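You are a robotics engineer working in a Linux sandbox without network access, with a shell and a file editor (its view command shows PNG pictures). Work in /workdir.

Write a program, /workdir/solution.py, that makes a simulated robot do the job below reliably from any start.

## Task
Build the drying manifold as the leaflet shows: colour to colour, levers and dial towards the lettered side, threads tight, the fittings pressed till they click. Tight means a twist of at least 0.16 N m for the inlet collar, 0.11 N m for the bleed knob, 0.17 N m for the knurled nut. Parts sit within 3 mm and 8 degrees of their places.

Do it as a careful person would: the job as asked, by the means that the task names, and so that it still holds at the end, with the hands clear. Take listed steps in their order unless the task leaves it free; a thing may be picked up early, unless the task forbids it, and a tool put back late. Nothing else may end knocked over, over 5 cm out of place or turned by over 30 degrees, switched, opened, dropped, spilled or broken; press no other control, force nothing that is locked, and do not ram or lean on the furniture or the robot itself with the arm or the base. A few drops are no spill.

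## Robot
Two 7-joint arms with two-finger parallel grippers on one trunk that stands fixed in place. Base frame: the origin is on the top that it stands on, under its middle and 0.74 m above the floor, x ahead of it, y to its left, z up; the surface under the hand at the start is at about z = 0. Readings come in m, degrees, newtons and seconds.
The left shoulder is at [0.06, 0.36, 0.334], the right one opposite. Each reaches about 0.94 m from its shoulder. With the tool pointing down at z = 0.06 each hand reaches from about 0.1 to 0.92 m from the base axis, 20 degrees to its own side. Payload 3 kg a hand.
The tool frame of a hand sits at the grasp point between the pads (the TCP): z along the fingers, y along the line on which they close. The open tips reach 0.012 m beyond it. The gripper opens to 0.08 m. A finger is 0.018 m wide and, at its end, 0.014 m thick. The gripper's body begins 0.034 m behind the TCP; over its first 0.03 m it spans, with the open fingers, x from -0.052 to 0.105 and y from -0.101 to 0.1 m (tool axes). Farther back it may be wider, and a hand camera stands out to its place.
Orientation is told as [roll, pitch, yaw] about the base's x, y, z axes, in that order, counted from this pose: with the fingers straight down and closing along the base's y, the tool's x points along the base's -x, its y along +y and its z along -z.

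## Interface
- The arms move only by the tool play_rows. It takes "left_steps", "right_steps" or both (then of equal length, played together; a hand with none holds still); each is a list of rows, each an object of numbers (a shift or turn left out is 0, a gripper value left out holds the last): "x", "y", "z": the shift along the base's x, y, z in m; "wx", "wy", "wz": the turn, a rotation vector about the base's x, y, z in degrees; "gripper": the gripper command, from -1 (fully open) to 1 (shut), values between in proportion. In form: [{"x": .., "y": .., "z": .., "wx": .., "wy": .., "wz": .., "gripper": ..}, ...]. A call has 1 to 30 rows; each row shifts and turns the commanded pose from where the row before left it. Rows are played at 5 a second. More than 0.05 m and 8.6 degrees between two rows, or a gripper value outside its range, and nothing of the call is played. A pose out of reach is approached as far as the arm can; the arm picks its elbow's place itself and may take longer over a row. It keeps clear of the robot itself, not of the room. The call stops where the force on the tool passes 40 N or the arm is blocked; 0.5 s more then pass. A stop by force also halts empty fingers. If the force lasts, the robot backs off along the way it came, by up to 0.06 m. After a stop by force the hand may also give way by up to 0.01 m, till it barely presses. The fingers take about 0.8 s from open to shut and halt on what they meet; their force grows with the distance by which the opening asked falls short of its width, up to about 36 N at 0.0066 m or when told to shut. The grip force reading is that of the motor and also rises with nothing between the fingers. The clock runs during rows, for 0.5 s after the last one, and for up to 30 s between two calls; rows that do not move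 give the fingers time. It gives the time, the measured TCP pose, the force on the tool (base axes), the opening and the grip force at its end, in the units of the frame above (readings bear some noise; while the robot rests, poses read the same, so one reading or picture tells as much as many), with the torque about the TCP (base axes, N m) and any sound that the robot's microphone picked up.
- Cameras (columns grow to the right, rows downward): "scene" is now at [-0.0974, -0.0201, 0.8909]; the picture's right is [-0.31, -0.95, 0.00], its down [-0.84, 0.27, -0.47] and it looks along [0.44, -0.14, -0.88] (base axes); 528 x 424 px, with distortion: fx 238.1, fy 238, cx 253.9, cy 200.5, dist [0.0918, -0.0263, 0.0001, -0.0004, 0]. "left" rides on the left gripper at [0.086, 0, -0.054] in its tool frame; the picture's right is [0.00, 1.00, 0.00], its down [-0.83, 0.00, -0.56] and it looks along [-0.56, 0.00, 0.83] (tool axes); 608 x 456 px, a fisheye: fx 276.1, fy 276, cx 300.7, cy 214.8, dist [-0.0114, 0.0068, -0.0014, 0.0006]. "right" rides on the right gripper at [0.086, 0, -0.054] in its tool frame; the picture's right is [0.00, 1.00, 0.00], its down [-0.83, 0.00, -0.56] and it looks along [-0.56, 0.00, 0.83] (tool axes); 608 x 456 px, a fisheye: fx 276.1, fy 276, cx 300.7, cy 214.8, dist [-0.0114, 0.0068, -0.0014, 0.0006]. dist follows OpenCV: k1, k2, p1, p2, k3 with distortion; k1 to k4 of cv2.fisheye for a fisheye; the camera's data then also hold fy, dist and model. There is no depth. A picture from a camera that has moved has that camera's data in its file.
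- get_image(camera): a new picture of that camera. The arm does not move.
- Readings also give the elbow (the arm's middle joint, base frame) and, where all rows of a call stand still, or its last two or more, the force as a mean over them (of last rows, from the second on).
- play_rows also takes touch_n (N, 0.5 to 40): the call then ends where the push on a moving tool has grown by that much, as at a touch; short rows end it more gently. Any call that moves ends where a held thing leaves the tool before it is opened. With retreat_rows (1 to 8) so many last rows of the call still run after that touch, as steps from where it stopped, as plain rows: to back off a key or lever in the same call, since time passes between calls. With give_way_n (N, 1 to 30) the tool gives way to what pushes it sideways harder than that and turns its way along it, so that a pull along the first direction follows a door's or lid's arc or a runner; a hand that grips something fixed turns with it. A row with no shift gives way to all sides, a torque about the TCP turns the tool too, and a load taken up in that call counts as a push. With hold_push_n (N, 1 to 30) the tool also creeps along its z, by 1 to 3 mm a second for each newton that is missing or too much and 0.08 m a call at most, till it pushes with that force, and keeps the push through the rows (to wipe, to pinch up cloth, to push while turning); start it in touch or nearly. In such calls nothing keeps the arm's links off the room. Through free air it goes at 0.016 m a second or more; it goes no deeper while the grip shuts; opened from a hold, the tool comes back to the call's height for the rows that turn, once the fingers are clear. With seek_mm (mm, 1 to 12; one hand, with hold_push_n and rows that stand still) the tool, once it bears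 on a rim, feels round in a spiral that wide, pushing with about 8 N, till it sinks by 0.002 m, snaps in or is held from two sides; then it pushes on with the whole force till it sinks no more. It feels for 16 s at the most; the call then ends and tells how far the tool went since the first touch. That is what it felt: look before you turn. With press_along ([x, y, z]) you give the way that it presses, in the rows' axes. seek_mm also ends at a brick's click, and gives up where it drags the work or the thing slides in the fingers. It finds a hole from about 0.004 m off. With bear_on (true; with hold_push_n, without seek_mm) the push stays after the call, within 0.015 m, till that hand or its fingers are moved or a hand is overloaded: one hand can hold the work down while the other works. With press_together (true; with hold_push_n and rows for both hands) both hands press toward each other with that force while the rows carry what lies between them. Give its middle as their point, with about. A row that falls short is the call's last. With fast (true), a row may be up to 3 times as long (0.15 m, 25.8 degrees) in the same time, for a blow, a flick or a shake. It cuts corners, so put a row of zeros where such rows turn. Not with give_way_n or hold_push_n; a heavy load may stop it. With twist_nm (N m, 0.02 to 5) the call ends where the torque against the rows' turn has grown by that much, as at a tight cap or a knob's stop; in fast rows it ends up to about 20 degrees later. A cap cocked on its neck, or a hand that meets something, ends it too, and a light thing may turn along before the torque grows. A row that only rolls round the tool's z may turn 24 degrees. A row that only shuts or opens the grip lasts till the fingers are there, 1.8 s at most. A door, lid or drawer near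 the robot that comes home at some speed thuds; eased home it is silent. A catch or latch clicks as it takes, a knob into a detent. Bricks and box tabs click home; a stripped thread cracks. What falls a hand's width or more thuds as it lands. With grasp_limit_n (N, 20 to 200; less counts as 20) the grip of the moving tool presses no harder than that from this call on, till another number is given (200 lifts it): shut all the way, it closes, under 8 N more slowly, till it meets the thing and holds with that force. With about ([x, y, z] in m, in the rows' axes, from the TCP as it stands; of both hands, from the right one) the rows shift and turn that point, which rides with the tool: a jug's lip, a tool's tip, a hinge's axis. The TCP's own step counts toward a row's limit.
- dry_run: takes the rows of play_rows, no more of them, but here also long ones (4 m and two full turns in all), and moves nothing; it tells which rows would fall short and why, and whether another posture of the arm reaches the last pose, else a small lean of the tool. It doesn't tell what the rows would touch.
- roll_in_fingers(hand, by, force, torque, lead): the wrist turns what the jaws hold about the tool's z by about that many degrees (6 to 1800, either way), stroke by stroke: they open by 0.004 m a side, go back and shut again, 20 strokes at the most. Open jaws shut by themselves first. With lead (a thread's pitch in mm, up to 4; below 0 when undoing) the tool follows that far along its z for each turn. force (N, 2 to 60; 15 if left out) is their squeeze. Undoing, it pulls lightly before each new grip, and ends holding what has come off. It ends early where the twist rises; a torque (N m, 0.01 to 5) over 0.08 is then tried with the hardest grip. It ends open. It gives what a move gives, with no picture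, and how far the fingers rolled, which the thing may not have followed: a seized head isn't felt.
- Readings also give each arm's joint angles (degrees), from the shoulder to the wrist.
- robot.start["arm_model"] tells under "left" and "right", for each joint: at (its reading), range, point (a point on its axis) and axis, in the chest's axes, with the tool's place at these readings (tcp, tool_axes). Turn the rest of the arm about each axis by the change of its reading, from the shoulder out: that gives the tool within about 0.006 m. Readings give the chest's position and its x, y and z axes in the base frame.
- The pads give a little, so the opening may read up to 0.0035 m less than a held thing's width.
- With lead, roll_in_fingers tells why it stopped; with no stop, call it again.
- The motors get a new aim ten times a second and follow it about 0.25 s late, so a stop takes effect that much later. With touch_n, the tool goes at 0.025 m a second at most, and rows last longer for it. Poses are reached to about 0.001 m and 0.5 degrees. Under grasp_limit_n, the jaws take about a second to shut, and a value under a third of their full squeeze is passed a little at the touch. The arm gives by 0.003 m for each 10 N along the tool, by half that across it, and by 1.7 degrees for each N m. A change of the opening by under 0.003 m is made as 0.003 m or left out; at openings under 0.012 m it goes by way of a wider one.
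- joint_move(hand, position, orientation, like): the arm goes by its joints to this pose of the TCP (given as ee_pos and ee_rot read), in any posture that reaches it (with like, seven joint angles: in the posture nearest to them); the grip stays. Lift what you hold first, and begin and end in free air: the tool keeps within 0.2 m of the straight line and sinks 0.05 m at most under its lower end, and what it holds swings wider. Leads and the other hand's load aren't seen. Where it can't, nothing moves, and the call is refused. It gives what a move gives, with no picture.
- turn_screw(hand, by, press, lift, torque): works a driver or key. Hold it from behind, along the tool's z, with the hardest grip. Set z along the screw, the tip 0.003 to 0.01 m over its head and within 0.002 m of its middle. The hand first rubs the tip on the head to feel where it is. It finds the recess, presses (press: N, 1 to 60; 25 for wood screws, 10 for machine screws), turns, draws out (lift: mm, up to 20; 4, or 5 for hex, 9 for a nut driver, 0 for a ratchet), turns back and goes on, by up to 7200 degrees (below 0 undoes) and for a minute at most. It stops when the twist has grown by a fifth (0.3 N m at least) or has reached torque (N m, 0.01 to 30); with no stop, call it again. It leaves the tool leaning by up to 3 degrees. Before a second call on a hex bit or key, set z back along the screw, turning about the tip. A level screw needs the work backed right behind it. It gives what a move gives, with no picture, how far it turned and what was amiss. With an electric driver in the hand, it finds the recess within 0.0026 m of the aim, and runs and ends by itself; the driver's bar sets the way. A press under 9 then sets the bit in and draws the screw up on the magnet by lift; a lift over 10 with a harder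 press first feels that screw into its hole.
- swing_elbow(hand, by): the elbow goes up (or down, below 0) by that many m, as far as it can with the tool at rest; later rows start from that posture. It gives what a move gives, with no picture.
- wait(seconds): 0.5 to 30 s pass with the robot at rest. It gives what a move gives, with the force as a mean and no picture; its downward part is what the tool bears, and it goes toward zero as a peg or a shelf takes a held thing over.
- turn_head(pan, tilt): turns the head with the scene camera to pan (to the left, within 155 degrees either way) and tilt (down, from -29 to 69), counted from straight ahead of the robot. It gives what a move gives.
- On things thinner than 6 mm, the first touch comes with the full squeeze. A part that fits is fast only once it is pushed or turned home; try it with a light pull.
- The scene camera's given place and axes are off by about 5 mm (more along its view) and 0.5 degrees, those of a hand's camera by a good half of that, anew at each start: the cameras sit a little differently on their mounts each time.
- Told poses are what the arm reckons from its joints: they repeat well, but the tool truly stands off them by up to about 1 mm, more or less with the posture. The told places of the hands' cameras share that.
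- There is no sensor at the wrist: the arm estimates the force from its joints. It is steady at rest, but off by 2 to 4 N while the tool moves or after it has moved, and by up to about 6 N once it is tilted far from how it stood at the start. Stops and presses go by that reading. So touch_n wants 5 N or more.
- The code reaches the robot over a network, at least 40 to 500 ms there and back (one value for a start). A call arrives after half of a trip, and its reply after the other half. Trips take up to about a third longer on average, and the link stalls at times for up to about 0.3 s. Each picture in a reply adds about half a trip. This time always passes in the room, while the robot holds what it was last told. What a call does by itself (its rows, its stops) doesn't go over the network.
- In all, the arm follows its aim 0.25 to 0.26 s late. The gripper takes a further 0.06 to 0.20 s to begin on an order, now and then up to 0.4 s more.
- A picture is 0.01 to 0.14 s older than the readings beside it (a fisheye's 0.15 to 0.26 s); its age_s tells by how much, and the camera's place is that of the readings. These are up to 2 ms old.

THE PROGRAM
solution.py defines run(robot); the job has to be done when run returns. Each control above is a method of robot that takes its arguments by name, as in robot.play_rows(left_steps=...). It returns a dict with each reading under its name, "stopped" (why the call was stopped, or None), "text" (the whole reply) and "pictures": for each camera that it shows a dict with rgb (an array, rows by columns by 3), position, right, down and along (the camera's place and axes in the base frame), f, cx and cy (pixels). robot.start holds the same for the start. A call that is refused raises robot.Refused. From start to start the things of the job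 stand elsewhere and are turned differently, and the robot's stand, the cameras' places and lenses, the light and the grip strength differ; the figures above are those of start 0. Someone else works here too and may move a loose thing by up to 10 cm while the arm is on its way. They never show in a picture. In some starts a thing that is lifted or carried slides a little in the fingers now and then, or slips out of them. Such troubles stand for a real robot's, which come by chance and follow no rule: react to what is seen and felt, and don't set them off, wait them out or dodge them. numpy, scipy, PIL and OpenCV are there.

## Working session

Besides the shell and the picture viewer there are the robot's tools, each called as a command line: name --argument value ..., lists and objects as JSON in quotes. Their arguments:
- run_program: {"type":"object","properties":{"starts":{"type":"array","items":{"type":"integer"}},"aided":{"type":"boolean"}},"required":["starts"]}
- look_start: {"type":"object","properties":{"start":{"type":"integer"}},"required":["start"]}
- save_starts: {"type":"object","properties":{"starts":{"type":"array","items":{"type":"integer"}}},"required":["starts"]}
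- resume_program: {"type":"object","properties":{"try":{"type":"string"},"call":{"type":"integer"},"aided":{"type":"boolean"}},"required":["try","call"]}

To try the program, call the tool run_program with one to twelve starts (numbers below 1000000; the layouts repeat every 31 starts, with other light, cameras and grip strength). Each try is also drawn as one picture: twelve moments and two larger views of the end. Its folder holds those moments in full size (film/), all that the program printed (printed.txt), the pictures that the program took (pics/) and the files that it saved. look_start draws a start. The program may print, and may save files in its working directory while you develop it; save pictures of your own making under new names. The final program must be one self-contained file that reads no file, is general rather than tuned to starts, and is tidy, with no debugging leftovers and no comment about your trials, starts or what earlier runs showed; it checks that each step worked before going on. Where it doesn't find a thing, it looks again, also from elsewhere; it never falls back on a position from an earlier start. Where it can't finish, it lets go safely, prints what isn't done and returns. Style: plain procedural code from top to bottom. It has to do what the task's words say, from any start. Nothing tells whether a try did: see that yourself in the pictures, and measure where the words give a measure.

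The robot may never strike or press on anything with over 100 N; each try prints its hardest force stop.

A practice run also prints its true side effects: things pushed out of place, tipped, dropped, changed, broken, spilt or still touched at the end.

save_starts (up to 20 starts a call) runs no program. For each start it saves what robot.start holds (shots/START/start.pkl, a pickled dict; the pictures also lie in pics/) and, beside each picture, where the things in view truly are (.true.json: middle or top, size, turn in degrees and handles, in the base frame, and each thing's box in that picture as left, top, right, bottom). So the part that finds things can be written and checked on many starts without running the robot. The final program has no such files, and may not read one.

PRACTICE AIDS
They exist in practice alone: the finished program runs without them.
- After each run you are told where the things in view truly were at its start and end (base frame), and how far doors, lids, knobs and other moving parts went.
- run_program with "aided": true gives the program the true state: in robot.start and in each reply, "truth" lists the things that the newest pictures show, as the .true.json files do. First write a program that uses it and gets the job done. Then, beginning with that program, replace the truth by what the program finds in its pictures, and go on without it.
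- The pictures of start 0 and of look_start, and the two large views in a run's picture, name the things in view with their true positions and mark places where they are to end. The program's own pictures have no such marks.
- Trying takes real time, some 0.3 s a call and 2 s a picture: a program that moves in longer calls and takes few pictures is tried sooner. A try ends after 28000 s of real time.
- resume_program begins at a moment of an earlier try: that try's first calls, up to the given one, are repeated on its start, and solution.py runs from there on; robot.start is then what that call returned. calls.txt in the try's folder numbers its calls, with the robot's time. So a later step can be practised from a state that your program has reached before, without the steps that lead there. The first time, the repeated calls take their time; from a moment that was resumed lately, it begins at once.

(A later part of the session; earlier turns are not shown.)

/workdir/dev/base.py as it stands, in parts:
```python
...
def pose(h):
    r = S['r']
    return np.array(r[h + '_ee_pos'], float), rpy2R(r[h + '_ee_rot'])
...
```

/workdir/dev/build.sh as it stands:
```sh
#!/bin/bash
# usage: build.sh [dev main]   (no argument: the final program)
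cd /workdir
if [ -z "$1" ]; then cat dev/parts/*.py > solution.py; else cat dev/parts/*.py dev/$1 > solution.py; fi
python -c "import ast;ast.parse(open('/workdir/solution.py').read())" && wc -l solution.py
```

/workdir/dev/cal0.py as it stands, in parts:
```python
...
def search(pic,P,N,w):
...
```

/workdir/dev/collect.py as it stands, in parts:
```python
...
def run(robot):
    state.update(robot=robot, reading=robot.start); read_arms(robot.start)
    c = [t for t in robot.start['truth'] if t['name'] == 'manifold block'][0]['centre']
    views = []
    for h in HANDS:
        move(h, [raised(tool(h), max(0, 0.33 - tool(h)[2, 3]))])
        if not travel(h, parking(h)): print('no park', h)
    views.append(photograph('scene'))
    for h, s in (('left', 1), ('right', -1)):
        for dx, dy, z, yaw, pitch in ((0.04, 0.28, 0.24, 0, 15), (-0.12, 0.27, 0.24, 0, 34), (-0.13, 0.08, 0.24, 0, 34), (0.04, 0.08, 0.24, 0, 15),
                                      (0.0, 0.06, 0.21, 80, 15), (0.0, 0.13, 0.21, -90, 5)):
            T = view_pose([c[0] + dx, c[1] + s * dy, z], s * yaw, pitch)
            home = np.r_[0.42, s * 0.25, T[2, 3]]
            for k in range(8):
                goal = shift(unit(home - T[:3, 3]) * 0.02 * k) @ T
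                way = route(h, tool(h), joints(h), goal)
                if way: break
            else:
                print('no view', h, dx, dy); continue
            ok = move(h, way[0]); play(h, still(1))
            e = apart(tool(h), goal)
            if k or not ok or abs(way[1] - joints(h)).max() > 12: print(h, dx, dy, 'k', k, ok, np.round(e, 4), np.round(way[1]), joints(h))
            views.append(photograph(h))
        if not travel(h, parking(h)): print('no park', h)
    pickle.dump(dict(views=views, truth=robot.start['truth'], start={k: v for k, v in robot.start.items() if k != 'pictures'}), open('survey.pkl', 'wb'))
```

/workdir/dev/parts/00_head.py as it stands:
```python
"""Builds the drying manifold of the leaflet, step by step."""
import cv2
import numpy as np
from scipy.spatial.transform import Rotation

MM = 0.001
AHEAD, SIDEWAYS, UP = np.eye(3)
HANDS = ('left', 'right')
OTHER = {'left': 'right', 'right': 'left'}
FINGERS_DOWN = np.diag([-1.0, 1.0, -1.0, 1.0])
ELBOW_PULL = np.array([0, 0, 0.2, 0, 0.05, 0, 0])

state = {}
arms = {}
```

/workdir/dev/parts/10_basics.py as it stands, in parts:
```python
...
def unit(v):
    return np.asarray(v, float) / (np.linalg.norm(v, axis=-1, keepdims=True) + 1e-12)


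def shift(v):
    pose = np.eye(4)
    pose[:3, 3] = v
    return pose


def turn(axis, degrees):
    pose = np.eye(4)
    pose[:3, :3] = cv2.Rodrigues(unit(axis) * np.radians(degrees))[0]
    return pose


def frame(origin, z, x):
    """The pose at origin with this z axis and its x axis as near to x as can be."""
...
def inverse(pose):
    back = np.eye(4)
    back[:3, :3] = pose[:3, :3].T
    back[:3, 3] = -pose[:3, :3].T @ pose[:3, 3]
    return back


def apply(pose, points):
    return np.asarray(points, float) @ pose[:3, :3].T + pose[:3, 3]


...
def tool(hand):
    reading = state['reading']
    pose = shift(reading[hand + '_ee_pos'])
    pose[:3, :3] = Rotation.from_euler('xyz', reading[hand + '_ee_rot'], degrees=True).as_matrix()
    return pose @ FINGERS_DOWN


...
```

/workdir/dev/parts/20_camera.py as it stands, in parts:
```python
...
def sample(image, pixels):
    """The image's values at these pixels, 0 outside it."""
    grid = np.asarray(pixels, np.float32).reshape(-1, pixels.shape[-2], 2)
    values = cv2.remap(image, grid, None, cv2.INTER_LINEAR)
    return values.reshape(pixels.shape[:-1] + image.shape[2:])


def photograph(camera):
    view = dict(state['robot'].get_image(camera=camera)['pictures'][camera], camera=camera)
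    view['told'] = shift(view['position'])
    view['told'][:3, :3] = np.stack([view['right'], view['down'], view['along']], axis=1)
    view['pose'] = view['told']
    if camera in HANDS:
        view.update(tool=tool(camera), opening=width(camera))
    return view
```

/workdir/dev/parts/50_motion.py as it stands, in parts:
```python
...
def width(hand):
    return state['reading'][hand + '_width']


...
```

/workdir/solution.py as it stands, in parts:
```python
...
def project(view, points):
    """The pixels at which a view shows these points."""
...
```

```bash
cd /workdir
cat > dev/lib.py <<'E'
import glob, pickle, sys, os, re, time
for _f in sorted(glob.glob('/workdir/dev/parts/*.py')):
    exec(compile(open(_f).read(), _f, 'exec'))
def surveys():
    out = {}
    for f in sorted(glob.glob('/workdir/runs/*/survey.pkl')):
        if '/010_' in f: continue
        out[int(re.search(r'start(\d+)', f).group(1))] = f
    return dict(sorted(out.items()))
def load(p): return pickle.load(open(p, 'rb'))
def save(p, im): cv2.imwrite(p, np.ascontiguousarray(im[..., ::-1]) if im.ndim == 3 else im)
def tile(ims, cols):
    h = max(i.shape[0] for i in ims); w = max(i.shape[1] for i in ims)
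    out = np.zeros((h * ((len(ims) + cols - 1) // cols), w * cols, 3), np.uint8)
    for k, i in enumerate(ims):
        out[(k // cols) * h:(k // cols) * h + i.shape[0], (k % cols) * w:(k % cols) * w + i.shape[1]] = i if i.ndim == 3 else i[..., None]
    return out
def crop(view, centre, half, zoom, image=None):
    c = project(view, np.array(centre, float))
    M = np.array([[zoom, 0, (half - c[0]) * zoom], [0, zoom, (half - c[1]) * zoom]])
    return cv2.warpAffine(view['rgb'] if image is None else image, M, (int(2 * half * zoom),) * 2, flags=cv2.INTER_CUBIC), M
def label(im, text):
    cv2.putText(im, text, (2, 11), 0, 0.4, (0, 0, 0), 3); cv2.putText(im, text, (2, 11), 0, 0.4, (255, 255, 0), 1); return im
E
python - <<'E'
exec(open('/workdir/dev/lib.py').read())
rows={}
for k,f in surveys().items():
    d=load(f); V=[v for v in d['views'] if v['camera']!='scene']
    for t in d['truth']:
        if t['name'] in ('knurled nut','pressure gauge','bleed knob'):
            c=np.array(t['centre'])
            ok=[v for v in V if 15<project(v,c)[1]<270]
            ok.sort(key=lambda v:np.linalg.norm(v['position']-c))
            for v in ok[:2]:
                rows.setdefault(t['name'],[]).append(label(crop(v,c,40 if 'gauge' in t['name'] else 26,1.5 if 'gauge' in t['name'] else 2.3)[0],f"{k} {t['tilt']}"))
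save('/tmp/a.png',tile(rows['knurled nut']+rows['pressure gauge']+rows['bleed knob'],15))
E
```

```text
(no output)
```

View /tmp/a.png

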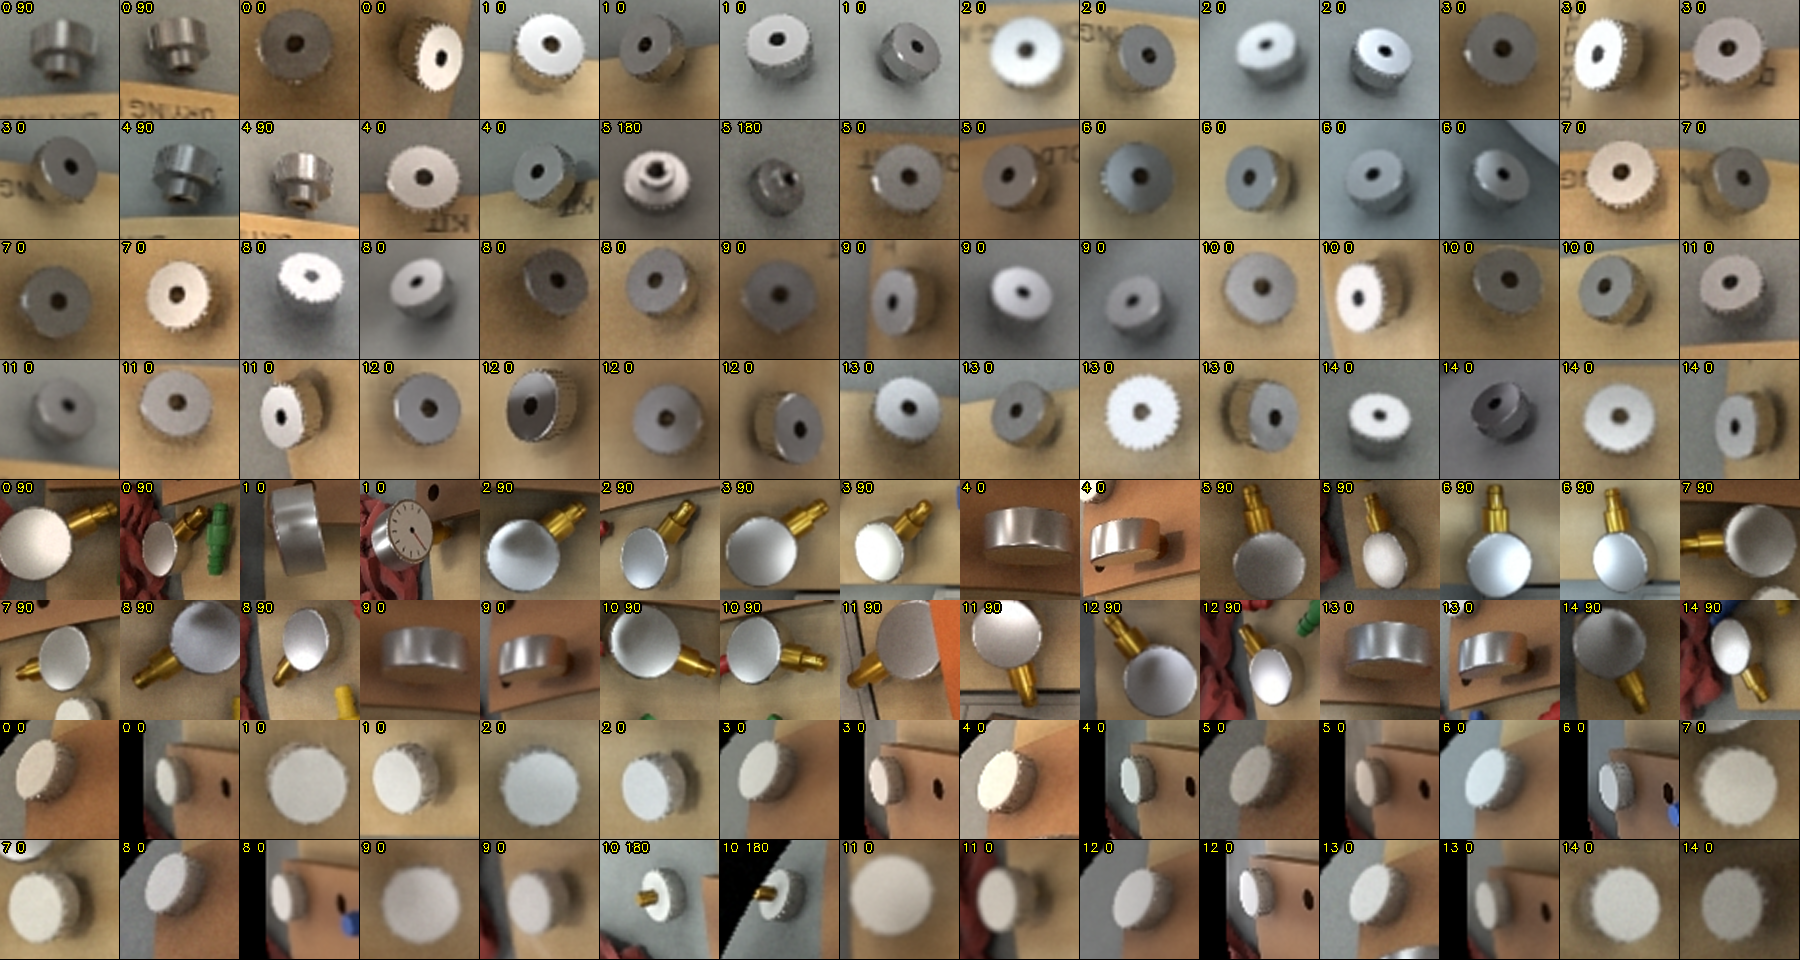

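```bash
cd /workdir && sed -i 's/^from scipy.spatial.transform import Rotation/from scipy.spatial import ConvexHull\nfrom scipy.spatial.transform import Rotation/' dev/parts/00_head.py && cat > dev/parts/15_shapes.py <<'E'


# ---------------------------------------------------------------- shapes, as lists of convex pieces (sizes in mm)

def piece(corners, paint):
    corners = np.asarray(corners, float) * MM
    planes = np.unique(ConvexHull(corners).equations.round(6), axis=0)
    return dict(corners=corners, normals=planes[:, :3], offsets=planes[:, 3], paint=paint)


def brick(xs, ys, zs, paint):
    return piece([(x, y, z) for x in xs for y in ys for z in zs], paint)


def drum(radius, ends, paint, at=(0, 0), axis=2):
    """A cylinder along one of the three axes."""
    angles = np.radians(np.arange(9, 360, 18))
    ring = at + 1.006 * radius * np.c_[np.cos(angles), np.sin(angles)]
    return piece(np.vstack([np.insert(ring, axis, end, axis=1) for end in ends]), paint)


def disc(radius, level, paint, at=(0, 0), axis=2):
    return drum(radius, (level - 0.05, level + 0.05), paint, at, axis)


def placed(shape, pose):
    moved = []
    for each in shape:
        normals = each['normals'] @ pose[:3, :3].T
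        moved.append(dict(each, corners=apply(pose, each['corners']), normals=normals,
                          offsets=each['offsets'] - normals @ pose[:3, 3]))
    return moved


def corners_of(shape):
    return np.vstack([each['corners'] for each in shape])


def cast(shape, origin, directions):
    """For each ray the piece that it meets first (-1 for none) and how far off that is."""
    nearest, met = np.full(len(directions), 9.0), np.full(len(directions), -1)
    for index, each in enumerate(shape):
        slope = each['normals'] @ directions.T + 1e-12
        reach = -(each['normals'] @ origin + each['offsets'])[:, None] / slope
        enter = np.where(slope < 0, reach, -9).max(axis=0)
        hit = (enter < np.where(slope > 0, reach, 9).min(axis=0)) & (enter > 0) & (enter < nearest)
        nearest[hit], met[hit] = enter[hit], index
    return met, nearest


def hand_shape(opening):
    fingers = []
    for side in (1, -1):
        inner = opening / MM / 2
        fingers.append(piece([(x * half, side * (inner + y), z) for x in (1, -1)
                              for half, thick, z in ((9, 14, 12), (10.5, 27, -34)) for y in (0, thick)], None))
    return fingers + [
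        piece([(x * half, y, z) for x in (1, -1) for y in (-101, 101)
               for half, z in ((20, -34), (30, -60), (32, -100))], None),
        brick((-52, -20), (-18, 18), (-48, -84), None),
        piece([(x, y, z) for y in (-16, 16) for x, z in ((98, -48), (111, -68), (75, -62), (90, -100))], None),
        drum(48, (-100, -260), None)]


PORTS = [('red', 120), ('blue', 72), ('black', 24), ('yellow', -24), ('black', -72), ('green', -120)]
PORT_ROW, BACK_ROW = -38, 28
BORE, STUDS, GAUGE_HOLE, KNOB_HOLE = 112, (50, -34), -78, -124
BLOCK_TOP, BOARD_TOP = 49 * MM, 9 * MM

BLOCK_BODY = [brick((-64, 64), (-150, 150), (-40, -0.1), 'orange')]
BLOCK_FACE = BLOCK_BODY + [disc(15, 0, colour, (PORT_ROW, y)) for colour, y in PORTS]
E
cat > dev/parts/30_fit.py <<'E'


# ---------------------------------------------------------------- fitting shapes to pictures

def outline(shape, pose, view, spacing):
    """Points along the visible edges of a shape, in its own frame, with their outward directions.

    With them come the pieces seen just inside and just outside each point."""
    eye = apply(inverse(pose), view['pose'][:3, 3])
    points, outward, owners = [], [], []
    for index, each in enumerate(shape):
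        corners = each['corners']
        facing = frame(eye, corners.mean(axis=0) - eye, (0.31, 0.53, 0.79))
        seen = (corners - eye) @ facing[:3, :3]
        flat = seen[:, :2] / seen[:, 2:] * seen[:, 2].mean()
        loop = cv2.convexHull(np.float32(flat / MM), returnPoints=False)[:, 0]
        loop = np.r_[loop, loop[0]]
        run = np.r_[0, np.cumsum(np.linalg.norm(np.diff(flat[loop], axis=0), axis=1))]
        count = max(12, int(run[-1] / spacing))
        at = (np.arange(count) + 0.5) * run[-1] / count
        side = np.searchsorted(run, at) - 1
        along = corners[loop[side + 1]] - corners[loop[side]]
        on_edge = corners[loop[side]] + along * ((at - run[side]) / (run[side + 1] - run[side]))[:, None]
        points.append(on_edge)
        outward.append(unit(np.cross(along, on_edge - eye)))
        owners += [index] * count
    points, outward = np.vstack(points), np.vstack(outward)
    both = np.vstack([points - 0.4 * MM * outward, points + 0.9 * MM * outward])
    inside, outside = cast(shape, eye, both - eye)[0].reshape(2, -1)
    keep = inside == owners
    return points[keep], outward[keep], inside[keep], outside[keep]


def solve(residual, give, drift):
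    """The step that makes residual small, with outliers set aside; give and drift hold it near its origin."""
    first = residual(np.zeros(len(give)))
    slopes = np.stack([(residual(step * 1e-3) - first) / 1e-3 for step in np.diag(give)], axis=1)
    step = np.zeros(len(give))
    for scale in (4, 2, 1, 0.7, 0.7, 0.7):
        weighted = slopes.T / (1 + ((first + slopes @ step) / scale) ** 2)
        step = -np.linalg.solve(weighted @ slopes + 4 * np.eye(len(give)), weighted @ first + 4 * drift / give)
    return step * give


def nudge(step):
    """The pose change for three shifts (m) and three turns (degrees)."""
    return shift(step[:3]) @ turn(step[3:6], np.linalg.norm(step[3:6]))
E
cat > dev/t_cal.py <<'E'
exec(open('/workdir/dev/lib.py').read())
def edges0(shape,pose,view,reach):
    P,N,i,o=outline(shape,pose,view,3*MM)
    k=(i>0)&(o==0); P,N=P[k],N[k]
    uv=project(view,apply(pose,P)); n=unit(project(view,apply(pose,P+1e-4*N))-uv)
    s=np.arange(-reach-1,reach+1.01,.5)
    v=sample(view['log'],uv[:,None]+s[:,None]*n[:,None])
    g=np.linalg.norm(v[:,4:]-v[:,:-4],axis=2)*(v[:,4:,0]-v[:,4:,2]>0.5); ss=s[2:-2]
    g2=np.maximum(g-.6*g.max(1)[:,None],0)*(abs(ss-ss[g.argmax(1)][:,None])<2)
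    off=(g2*ss).sum(1)/(g2.sum(1)+1e-9)
    ok=(g.max(1)>.12)&(uv[:,1]<280)&(uv[:,1]>5)&(np.hypot(uv[:,0]-300,uv[:,1]-215)<280)
    return P[ok],(uv+off[:,None]*n)[ok],n[ok]
def calibrated(f):
    d=load(f); t=[t for t in d['truth'] if t['name']=='manifold block'][0]
    B0=shift([t['centre'][0],t['centre'][1],BLOCK_TOP])@turn(UP,t['yaw']+90)
    d['block']={}
    for h in HANDS:
        V=[v for v in d['views'] if v['camera']==h]
        for v in V: v['log']=np.log(cv2.GaussianBlur(np.float32(v['rgb']),(0,0),.7)+15)
        x=np.zeros(12); give=np.array([.005]*3+[.6]*3+[.01,.01,.0007,.1,.1,3])
        for reach in (9,7,5,3,2.5,2.5):
            for v in V: v['pose']=v['told']@nudge(x[:6])
            M=[edges0(BLOCK_FACE,B0@nudge(x[6:]),v,reach) for v in V]
            def res(s):
                y=x+s; return np.concatenate([((project(dict(v,pose=v['told']@nudge(y[:6])),apply(B0@nudge(y[6:]),P))-u)*n).sum(1) for v,(P,u,n) in zip(V,M)])
            x=x+solve(res,give,x)
        for v in V: v['pose']=v['told']@nudge(x[:6])
        r=res(np.zeros(12)); d['block'][h]=B0@nudge(x[6:])
        if __name__=='__main__': print(f[-18:-11],h,np.round(x*([1000]*3+[1]*3)*1 if 0 else x*np.array(([1000]*3+[1]*3)*2),1),len(r),np.median(abs(r)).round(2))
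    return d
if __name__=='__main__':
    np.set_printoptions(suppress=True,linewidth=200)
    for k,f in surveys().items():
        d=calibrated(f)
        for v in d['views']: v.pop('log',0)
        pickle.dump(d,open(f'/tmp/cal{k}.pkl','wb'))
E
time python dev/t_cal.py
```

```text
_start0 left [-1.2  2.9 -0.1  0.1 -0.1  0.3  0.1 -0.3 -0.  -0.  -0.  -0.1] 385 0.47
_start0 right [ 1.   2.2  4.2  0.1 -0.1  0.2 -0.5  0.4  0.1  0.  -0.  -0.2] 356 0.33
_start1 left [-2.   2.3 -5.2 -0.2  0.1  0.3  0.2  0.9 -0.2  0.  -0.   0. ] 403 0.36
_start1 right [-0.5 -0.2  5.  -0.1 -0.1 -0.5 -0.5 -0.8  0.   0.  -0.  -0.1] 359 0.27
_start2 left [-2.9  0.8  1.4  0.  -0.1 -0.2 -0.2  0.3  0.  -0.  -0.  -0.1] 377 0.46
_start2 right [ 1.5 -0.4 -1.4  0.  -0.4  0.1  0.1 -0.6 -0.   0.  -0.  -0.1] 394 0.34
_start3 left [ 2.2  0.8  3.   0.1 -0.   0.1 -0.  -0.4  0.  -0.  -0.  -0.1] 366 0.29
_start3 right [ 1.9  1.4  2.2  0.  -0.2 -0.1 -0.8 -0.2  0.1  0.  -0.  -0.1] 370 0.38
_start4 left [-2.3  1.3 -2.8 -0.  -0.1  0.1 -0.5 -0.2 -0.1 -0.  -0.  -0. ] 408 0.28
_start4 right [ 0.1 -3.3  1.5 -0.1 -0.1  0.   0.3  0.3  0.1  0.  -0.  -0. ] 381 0.28
_start5 left [ 1.1  0.3 -0.7 -0.1 -0.   0.2 -0.1 -0.  -0.  -0.  -0.  -0.1] 395 0.37
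_start5 right [-2.5  0.3 -3.1 -0.1  0.  -0.2  0.8 -0.2 -0.   0.  -0.  -0.1] 400 0.48
_start6 left [ 1.3  0.1 -0.9  0.1 -0.2  0.3  0.6  0.2 -0.1 -0.   0.   0.1] 392 0.22
_start6 right [ 1.2  0.2 -3.1 -0.   0.  -0.1  0.3  0.1 -0.   0.  -0.  -0.1] 396 0.36
_start7 left [-0.9  1.1 -3.  -0.1 -0.1 -0.1  0.2 -0.4 -0.  -0.  -0.  -0.1] 400 0.22
_start7 right [ 3.9 -1.6  0.4  0.1 -0.  -0.1 -0.4  0.4  0.   0.  -0.  -0.2] 385 0.41
_start8 left [-2.1  3.1  1.6  0.2  0.1 -0.  -0.5 -0.2 -0.1 -0.  -0.  -0.1] 373 0.47
_start8 right [-0.8  3.   3.  -0.1 -0.4 -0.1 -0.6  0.2  0.   0.  -0.  -0.2] 362 0.41
_start9 left [ 3.7 -3.1 -5.7 -0.2 -0.1 -0.1  0.1  0.7 -0.  -0.  -0.  -0.1] 417 0.55
_start9 right [-0.1  1.1 -4.1  0.1 -0.2 -0.2 -0.1 -0.5 -0.1  0.  -0.  -0.2] 397 0.57
start10 left [ 1.   2.9  3.3  0.2  0.   0.  -0.3 -0.6  0.  -0.  -0.  -0.1] 368 0.46
start10 right [ 1.3  1.2  3.9 -0.3 -0.4  0.3 -0.5  0.4  0.1  0.  -0.  -0.2] 360 0.32
start11 left [ 0.9  3.   0.1 -0.2  0.3  0.1 -0.5 -0.2 -0.1 -0.  -0.  -0.1] 372 0.34
start11 right [ 4.6  0.4  2.7 -0.2 -0.5 -0.1 -0.1  1.3  0.1  0.  -0.  -0.2] 366 0.6
start12 left [ 1.   4.3 -0.9 -0.1 -0.2 -0.1  0.8  1.5 -0.1  0.  -0.   0. ] 386 0.3
start12 right [-3.1 -0.7 -3.8  0.  -0.3 -0.1 -0.5 -0.9 -0.1  0.  -0.  -0.1] 398 0.41
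start13 left [-0.2 -0.8  0.7  0.1 -0.1  0.1 -0.3  0.5 -0.  -0.  -0.  -0. ] 386 0.49
start13 right [-1.4  2.6 -2.  -0.  -0.3  0.1  0.3 -0.4 -0.   0.  -0.  -0. ] 387 0.41
start14 left [-2.1  2.6  1.3 -0.1 -0.   0.1  0.3  0.3  0.   0.  -0.  -0. ] 379 0.31
start14 right [ 0.4  0.7 -5.7  0.2 -0.2 -0.1 -0.3 -0.5 -0.1  0.  -0.  -0.1] 415 0.51
real	0m7.144s
user	0m6.880s
sys	0m0.456s
```

```bash
cd /workdir && cat > /tmp/m.py <<'E'
exec(open('/workdir/dev/lib.py').read())
def mosaic(V,centre,z,half=(0.32,0.5),res=0.001):
    xs=centre[0]+np.arange(half[0],-half[0],-res); ys=centre[1]+np.arange(half[1],-half[1],-res)
    P=np.stack(np.broadcast_arrays(xs[:,None],ys[None],z),-1)
    best=np.full(P.shape[:2],9.);out=np.zeros(P.shape,np.uint8)
    for v in V:
        uv=project(v,P); d=np.linalg.norm(P-v['pose'][:3,3],axis=-1)
        ok=(uv[...,1]>2)&(np.hypot(uv[...,0]-v['cx'],uv[...,1]-v['cy'])<290)&((uv[...,1]<275)|((uv[...,1]<375)&(abs(uv[...,0]-v['cx'])<85)))&(d<best)
        out[ok]=sample(v['rgb'],uv)[ok]; best[ok]=d[ok]
    return out
if __name__=='__main__':
    ims=[]
    for k,z in ((2,0.009),(2,0.025)):
        d=load(f'/tmp/cal{k}.pkl'); c=[t for t in d['truth'] if t['name']=='manifold block'][0]['centre']
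        im=mosaic(d['views'][1:],c,z,(0.25,0.4),0.0005)
        for x in range(-200,250,50): cv2.line(im,(0,int((250-x)*2)),(1600,int((250-x)*2)),(0,255,255),1); cv2.putText(im,str(x),(0,int((250-x)*2)),0,.5,(255,255,0))
        for y in range(-350,400,50): cv2.line(im,(int((400-y)*2),0),(int((400-y)*2),1000),(0,255,255),1); cv2.putText(im,str(y),(int((400-y)*2),15),0,.5,(255,255,0))
        save(f'/tmp/{"ab"[len(ims)]}.png',im); ims.append(im)
E
python /tmp/m.py
```

```text
(no output)
```

View /tmp/a.png

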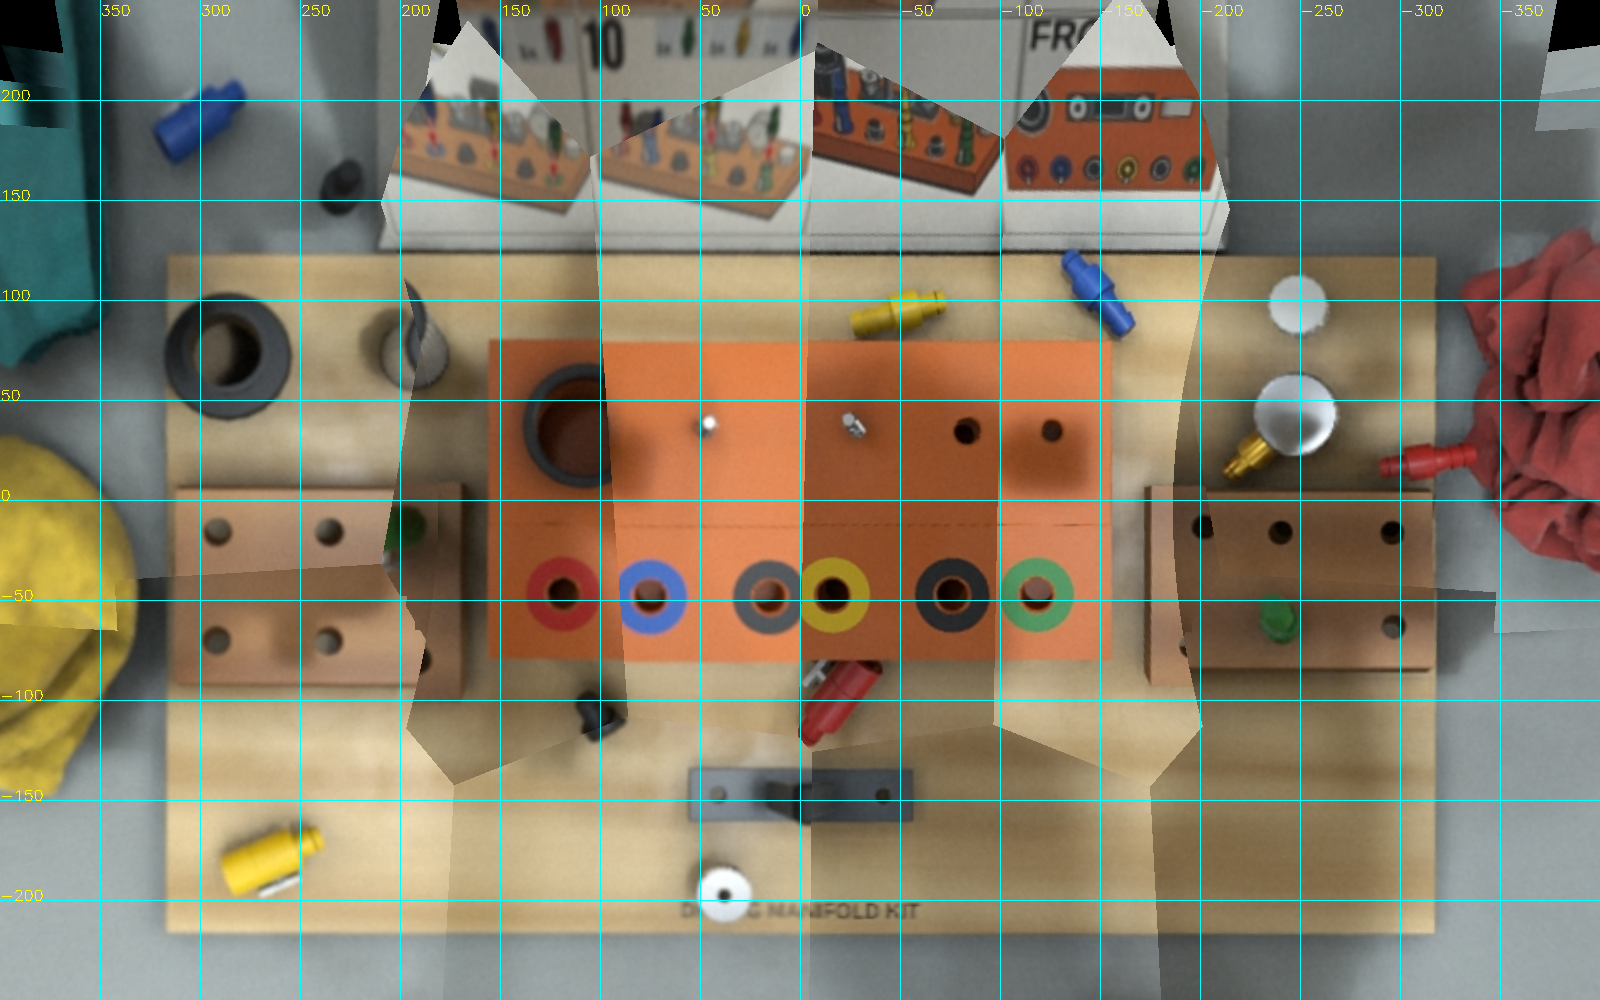

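View /tmp/b.png

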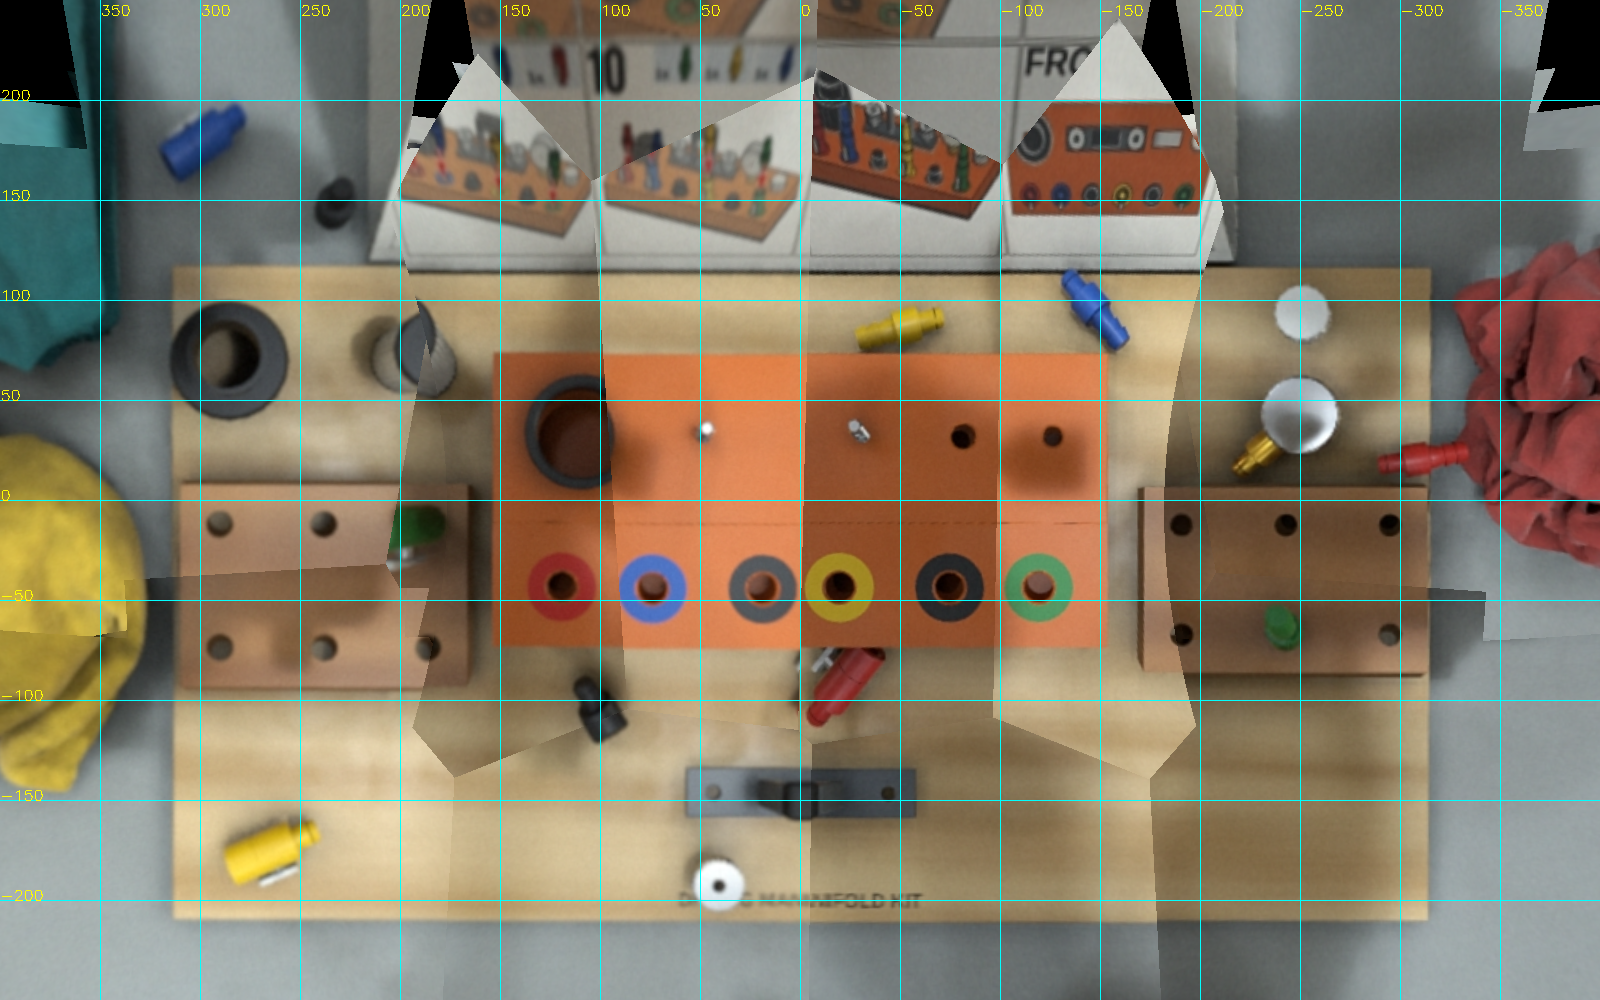

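```bash
cd /workdir && cat > /tmp/c.py <<'E'
exec(open('/workdir/dev/lib.py').read())
np.set_printoptions(suppress=True,linewidth=200,precision=2)
S={}
def okp(v,P):
    uv=project(v,P); return uv,(uv[...,1]>5)&(uv[...,1]<275)&(np.hypot(uv[...,0]-v['cx'],uv[...,1]-v['cy'])<250)
for k in surveys():
    d=load(f'/tmp/cal{k}.pkl'); 
    for h in HANDS:
        B=d['block'][h]; V=[v for v in d['views'] if v['camera']==h]
        def area(x,y,z):
            g=np.stack(np.meshgrid(np.linspace(*x,30),np.linspace(*y,30),[z]),-1).reshape(-1,3)*MM; P=apply(B,g); out=[]
            for v in V:
                uv,ok=okp(v,P)
                if ok.sum()>50: out.append(np.median(sample(v['rgb'],uv)[ok],axis=0))
            return np.array(out)
        wood=area((-210,-110),(-310,310),-40); gain=np.array([170,140,90])/np.median(wood,axis=0)
        if k<4: print(k,h,gain,wood.sum(1))
        for n,a in (('wood',wood),('table',area((-300,-230),(-200,200),-49)),('orange',area((-10,10),(-140,80),0)),('rack',area((-80,0),(170,300) if h=='left' else (-300,-175),-24))):
            S.setdefault(n,[]).extend(a*gain)
        for t in d['truth']:
            if t['name']=='manifold block': continue
            c=np.array(t['centre']); 
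            if t['name']=='hanging eye': c=c+[0,0,0.026]
            if t['name'] in('bleed knob','inlet collar'): c[2]=t['foot_top_z'][1]-(0.02 if 'coll' in t['name'] else 0)
            for v in V:
                uv,ok=okp(v,c)
                if ok and np.linalg.norm((v['pose'][:3,3]-c)[:2])<0.13:
                    S.setdefault(t['name'],[]).append(np.median(v['rgb'][int(uv[1])-2:int(uv[1])+3,int(uv[0])-2:int(uv[0])+3].reshape(-1,3),axis=0)*gain)
        for col,y in PORTS:
            for v in V:
                uv,ok=okp(v,apply(B,[[(-38+11)*MM,y*MM,0]]))
                if ok[0]: S.setdefault('ring '+col,[]).append(sample(v['rgb'],uv)[0]*gain)
for n,a in S.items():
    hsv=cv2.cvtColor(np.float32(a)[None]/255,cv2.COLOR_RGB2HSV)[0]; hsv[:,0]=(hsv[:,0]+60)%360-60
    print(f'{n:18}',len(a),*[np.percentile(hsv[:,j],[2,10,50,90,98]) for j in range(3)])
E
python /tmp/c.py
```

```text
0 left [1.02 1.   0.94] [403.5 419.  401.  349.5]
0 right [1.13 1.19 1.19] [333.  397.5 356.  328. ]
1 left [0.95 0.91 0.83] [475.  445.  436.5 428. ]
1 right [1.03 1.01 0.92] [483.  408.5 396.  341. ]
2 left [0.88 0.82 0.7 ] [545.  486.  498.  411.5]
2 right [1.13 1.07 0.9 ] [385. 464. 350. 376.]
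3 left [0.94 0.97 0.9 ] [446.  415.  434.5 385. ]
3 right [1.1  1.07 0.99] [367.  357.  392.5 385. ]
wood               120 [35.89 36.52 37.5  38.4  39.17] [0.45 0.46 0.47 0.48 0.5 ] [0.56 0.62 0.67 0.73 0.82]
table              120 [51.17 52.35 55.49 62.36 67.79] [0.11 0.11 0.14 0.16 0.18] [0.4  0.46 0.52 0.59 0.65]
orange             105 [20.67 20.84 21.44 22.36 23.07] [0.7  0.7  0.75 0.77 0.78] [0.56 0.61 0.71 0.8  0.92]
rack               174 [26.08 26.62 27.95 29.41 30.5 ] [0.48 0.5  0.56 0.6  0.62] [0.34 0.38 0.49 0.62 0.71]
pleated filter     20 [38.63 41.72 47.1  55.73 56.4 ] [0.08 0.09 0.13 0.15 0.17] [0.17 0.19 0.23 0.28 0.32]
hanging eye        24 [39.47 41.53 45.63 53.68 58.38] [0.11 0.12 0.14 0.17 0.22] [0.14 0.17 0.2  0.22 0.22]
inlet collar       14 [30.52 32.57 35.66 40.95 99.71] [0.19 0.36 0.42 0.58 0.9 ] [0.01 0.03 0.2  0.23 0.25]
knurled nut        27 [35.21 40.34 45.22 50.49 57.27] [0.1  0.11 0.19 0.29 0.37] [0.17 0.22 0.42 0.67 0.84]
blanking stopper   45 [27.71 34.78 45.   54.24 56.66] [0.08 0.1  0.14 0.19 0.25] [0.11 0.14 0.19 0.25 0.27]
red valve          29 [4.04 4.33 5.31 7.59 9.65] [0.63 0.68 0.76 0.83 0.87] [0.32 0.38 0.59 0.7  0.74]
blue valve         16 [217.   217.46 218.66 221.41 223.23] [0.4  0.43 0.5  0.65 0.66] [0.19 0.2  0.23 0.42 0.51]
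yellow valve       27 [41.05 42.76 44.67 45.77 46.07] [0.73 0.75 0.83 0.92 0.93] [0.45 0.48 0.72 0.84 0.88]
green valve        28 [ 90.89  97.24 110.05 115.73 116.71] [0.39 0.46 0.51 0.65 0.67] [0.22 0.23 0.32 0.44 0.49]
blue hose tail     19 [215.25 217.27 218.91 219.8  220.09] [0.46 0.5  0.54 0.63 0.65] [0.31 0.36 0.5  0.61 0.69]
ring red           53 [3.57 4.01 4.58 5.21 5.51] [0.7  0.71 0.75 0.79 0.8 ] [0.46 0.53 0.66 0.72 0.75]
ring blue          56 [215.48 216.55 217.83 218.89 219.59] [0.5  0.51 0.57 0.64 0.66] [0.38 0.42 0.55 0.63 0.71]
ring black         119 [28.57 37.2  50.26 59.48 76.91] [0.08 0.09 0.12 0.15 0.18] [0.14 0.17 0.22 0.28 0.29]
ring yellow        60 [43.26 44.75 45.45 46.37 46.91] [0.77 0.78 0.82 0.85 0.85] [0.61 0.7  0.77 0.84 0.91]
pressure gauge     18 [37.25 41.02 46.33 63.13 99.99] [0.05 0.05 0.16 0.2  0.25] [0.33 0.39 0.6  0.87 1.09]
red hose tail      22 [3.81 4.36 5.32 6.66 8.04] [0.63 0.65 0.71 0.81 0.88] [0.35 0.42 0.59 0.74 0.78]
ring green         53 [111.88 115.36 118.22 119.65 121.57] [0.42 0.44 0.52 0.54 0.56] [0.33 0.37 0.43 0.6  0.64]
bleed knob         8 [43.56 43.93 49.1  53.41 54.14] [0.12 0.13 0.15 0.33 0.63] [0.67 0.71 0.77 0.9  0.94]
```

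```bash
cd /workdir && cat >> dev/parts/15_shapes.py <<'E'
BLOCK = BLOCK_FACE + [drum(23.5, (0, 8), 'black', (BACK_ROW, BORE))] + [
    drum(2.4, (0, 21), 'mirror', (BACK_ROW, y)) for y in STUDS]
BOARD = [brick((-169, 169), (-317, 317), (-9, 0), 'wood'),
         brick((-47, 55), (166, 310), (0, 16), 'rack'), brick((-40, 55), (-314, -170), (0, 16), 'rack')]
RACK_HOLES = [(x, y, 3) for x in (35, -27) for y in (186, 238, 290)] + [
    (x, y, 3) for x in (35, -20) for y in (-190, -242, -294)]
LEAFLET = [piece([(x, y, z) for y in (-213, 213) for x, z in ((171, -9), (326, 262), (335, 262), (335, -9))], None)]


def valve(colour):
    return [drum(10, (13, 48), colour), drum(5.8, (0, 13), colour), brick((14.5, 18), (-3.5, 3.5), (16.5, 38.5), 'lever')]


def tail(colour):
    return [drum(8.5, (13, 26), colour), drum(5, (0, 13), colour), drum(6, (26, 46), colour)]


SHAPES = {
    'filter': [drum(18, (0, 42), 'pleats'), disc(18, 42, 'black'), disc(18, 0, 'black')],
    'collar': [drum(28, (0, 33), 'black'), drum(17, (33, 50), 'black')],
    'eye': [brick((-13, 13), (-56, 56), (0, 4), 'slate'), brick((-8, 8), (-19, 19), (44, 56), 'black')]
    + [brick((-8, 8), (y - 3, y + 3), (4, 44), 'black') for y in (-16, 16)]
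    + [disc(4, 4, 'gap', (0, y)) for y in (-42, 42)],
    'nut': [drum(12.5, (7, 19), 'mirror'), drum(8, (0, 7), 'mirror'), disc(12.5, 19, 'steel'), disc(12.5, 7, 'steel'),
            disc(8, 0, 'steel'), disc(3, 19.1, 'hole'), disc(3, -0.1, 'hole')],
    'knob': [drum(13, (12, 26), 'mirror'), drum(3.5, (0, 12), 'brass'), disc(13, 26, 'white'), disc(13, 12, 'white')],
    'gauge': [drum(20, (-9, 9), 'mirror', (0, 45), 0), drum(7, (13, 26), 'brass'), drum(5, (0, 13), 'brass'),
              disc(20, 9, 'steel', (0, 45), 0), disc(20, -9, 'steel', (0, 45), 0)],
    'stopper': [drum(10, (13, 28), 'black'), drum(5.8, (0, 13), 'black')]}
COLOURS = [colour for colour, _ in PORTS if colour != 'black']
SHAPES.update({colour + ' valve': valve(colour) for colour in COLOURS})
SHAPES.update({colour + ' tail': tail(colour) for colour in COLOURS})
E
python - <<'E'
s=open('/workdir/dev/parts/20_camera.py').read()
s+='''

# Each paint: its hue and how far that may stray, its ranges of saturation and brightness, the weight of its
# edges, and how it stands out: by its colour, by being darker, or by any contrast.
PAINTS = {
    'red': (0, 10, (0.48, 2), (0.1, 9), 1, 'colour'),
    'yellow': (45, 9, (0.62, 2), (0.15, 9), 1, 'colour'),
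    'green': (125, 40, (0.3, 2), (0.08, 9), 1, 'colour'),
    'blue': (222, 25, (0.36, 2), (0.1, 9), 1, 'colour'),
    'orange': (18, 8, (0.58, 2), (0.15, 9), 1, 'colour'),
    'wood': (37, 9, (0.24, 0.6), (0.2, 9), 1, 'colour'),
    'rack': (25, 6, (0.35, 0.66), (0.15, 9), 0.5, 'contrast'),
    'brass': (42, 12, (0.62, 2), (0.12, 9), 1.5, 'colour'),
    'black': (0, 999, (-1, 0.5), (-1, 0.33), 1, 'darker'),
    'slate': (0, 999, (-1, 0.35), (-1, 0.55), 1, 'contrast'),
    'steel': (0, 999, (-1, 0.27), (0.14, 9), 1, 'contrast'),
    'white': (0, 999, (-1, 0.2), (0.4, 9), 1, 'contrast'),
    'pleats': (0, 999, (-1, 0.45), (0.15, 9), 0.5, 'contrast'),
    'lever': (0, 999, (-1, 0.4), (0.15, 9), 0.7, 'contrast'),
    'mirror': (0, 999, (-1, 2), (-1, 9), 0.4, 'contrast'),
    'gap': (0, 999, (-1, 2), (-1, 9), 1, 'contrast'),
    'hole': (0, 999, (-1, 2), (-1, 9), 2.5, 'darker')}


def painted(view, paint):
    """A map of how much each pixel looks like this paint."""
    if paint not in view['paints']:
        hue, stray, (pale, rich), (dark, bright) = PAINTS[paint][:4]
        hues, saturation, value = np.moveaxis(cv2.cvtColor(view['colours'] / 255, cv2.COLOR_RGB2HSV), -1, 0)
        inside = np.min([(stray - abs((hues - hue + 180) % 360 - 180)) / 6, (saturation - pale) / 0.12,
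                         (rich - saturation) / 0.12, (value - dark) / 0.1, (bright - value) / 0.1], axis=0)
        view['paints'][paint] = np.uint8(255 * np.clip(0.5 + inside, 0, 1))
    return view['paints'][paint]


def in_sight(view, points, screens=()):
    """Which points lie in the picture, hidden neither by the camera's own hand nor by the screens."""
    pixels = project(view, points)
    rows, columns = view['rgb'].shape[:2]
    inside = ((pixels > 3) & (pixels < (columns - 4, rows - 4))).all(axis=1)
    inside &= np.linalg.norm(pixels - (view['cx'], view['cy']), axis=1) < 1.04 * view['f']
    eye = view['pose'][:3, 3]
    distance = np.linalg.norm(points - eye, axis=1)
    return inside & (cast(view['hand'] + list(screens), eye, unit(points - eye))[1] > distance - 2.5 * MM)


def balance(views, points, colour):
    """The gains that give the surface at these points this colour."""
    seen = np.vstack([sample(view['rgb'], project(view, points))[in_sight(view, points)] for view in views])
    return np.float32(colour / np.maximum(np.median(seen, axis=0), 10))


def develop(view):
    """Applies what is known of the camera's mount and colour cast to a view."""
    lens = cameras[view['camera']]
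    view['pose'] = view['told'] @ nudge(lens['mount'])
    view['colours'] = cv2.GaussianBlur(np.float32(view['rgb']), (0, 0), 0.7) * lens['gains']
    view['tones'], view['paints'] = np.log(view['colours'] + 20), {}
    return view
'''
s=s.replace('''    view['pose'] = view['told']
    if camera in HANDS:
        view.update(tool=tool(camera), opening=width(camera))
    return view''','''    view['hand'] = placed(hand_shape(width(camera))[:3], tool(camera)) if camera in HANDS else []
    return develop(view)''')
open('/workdir/dev/parts/20_camera.py','w').write(s)
s=open('/workdir/dev/parts/00_head.py').read()
s+='''cameras = {name: dict(mount=np.zeros(6), gains=np.ones(3, np.float32)) for name in HANDS + ('scene',)}
world = dict(cloths=[], parts=[])
'''
open('/workdir/dev/parts/00_head.py','w').write(s)
E
cat > /tmp/h.py <<'E'
exec(open('/workdir/dev/lib.py').read())
ims=[]
for k,j in ((2,2),(9,8)):
    d=load(f'/tmp/cal{k}.pkl'); v=d['views'][j]; im=cv2.resize(v['rgb'],None,fx=1.5,fy=1.5)
    for e in placed(hand_shape(v['opening'])[:3],v['tool']):
        C=e['corners']
        for a in range(len(C)):
            for b in range(a):
                on=(abs(e['normals']@C[a]+e['offsets'])<1e-5)&(abs(e['normals']@C[b]+e['offsets'])<1e-5)
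                if on.sum()>=2:
                    uv=(project(v,np.linspace(C[a],C[b],30))+.5)*1.5-.5
                    cv2.polylines(im,[np.int32(uv*16)],False,(0,255,0),1,cv2.LINE_AA,4)
    cv2.circle(im,(int(v['cx']*1.5),int(v['cy']*1.5)),int(1.04*v['f']*1.5),(255,0,0))
    ims.append(im)
save('/tmp/a.png',tile(ims,2))
E
python /tmp/h.py
```

```text
(no output)
```

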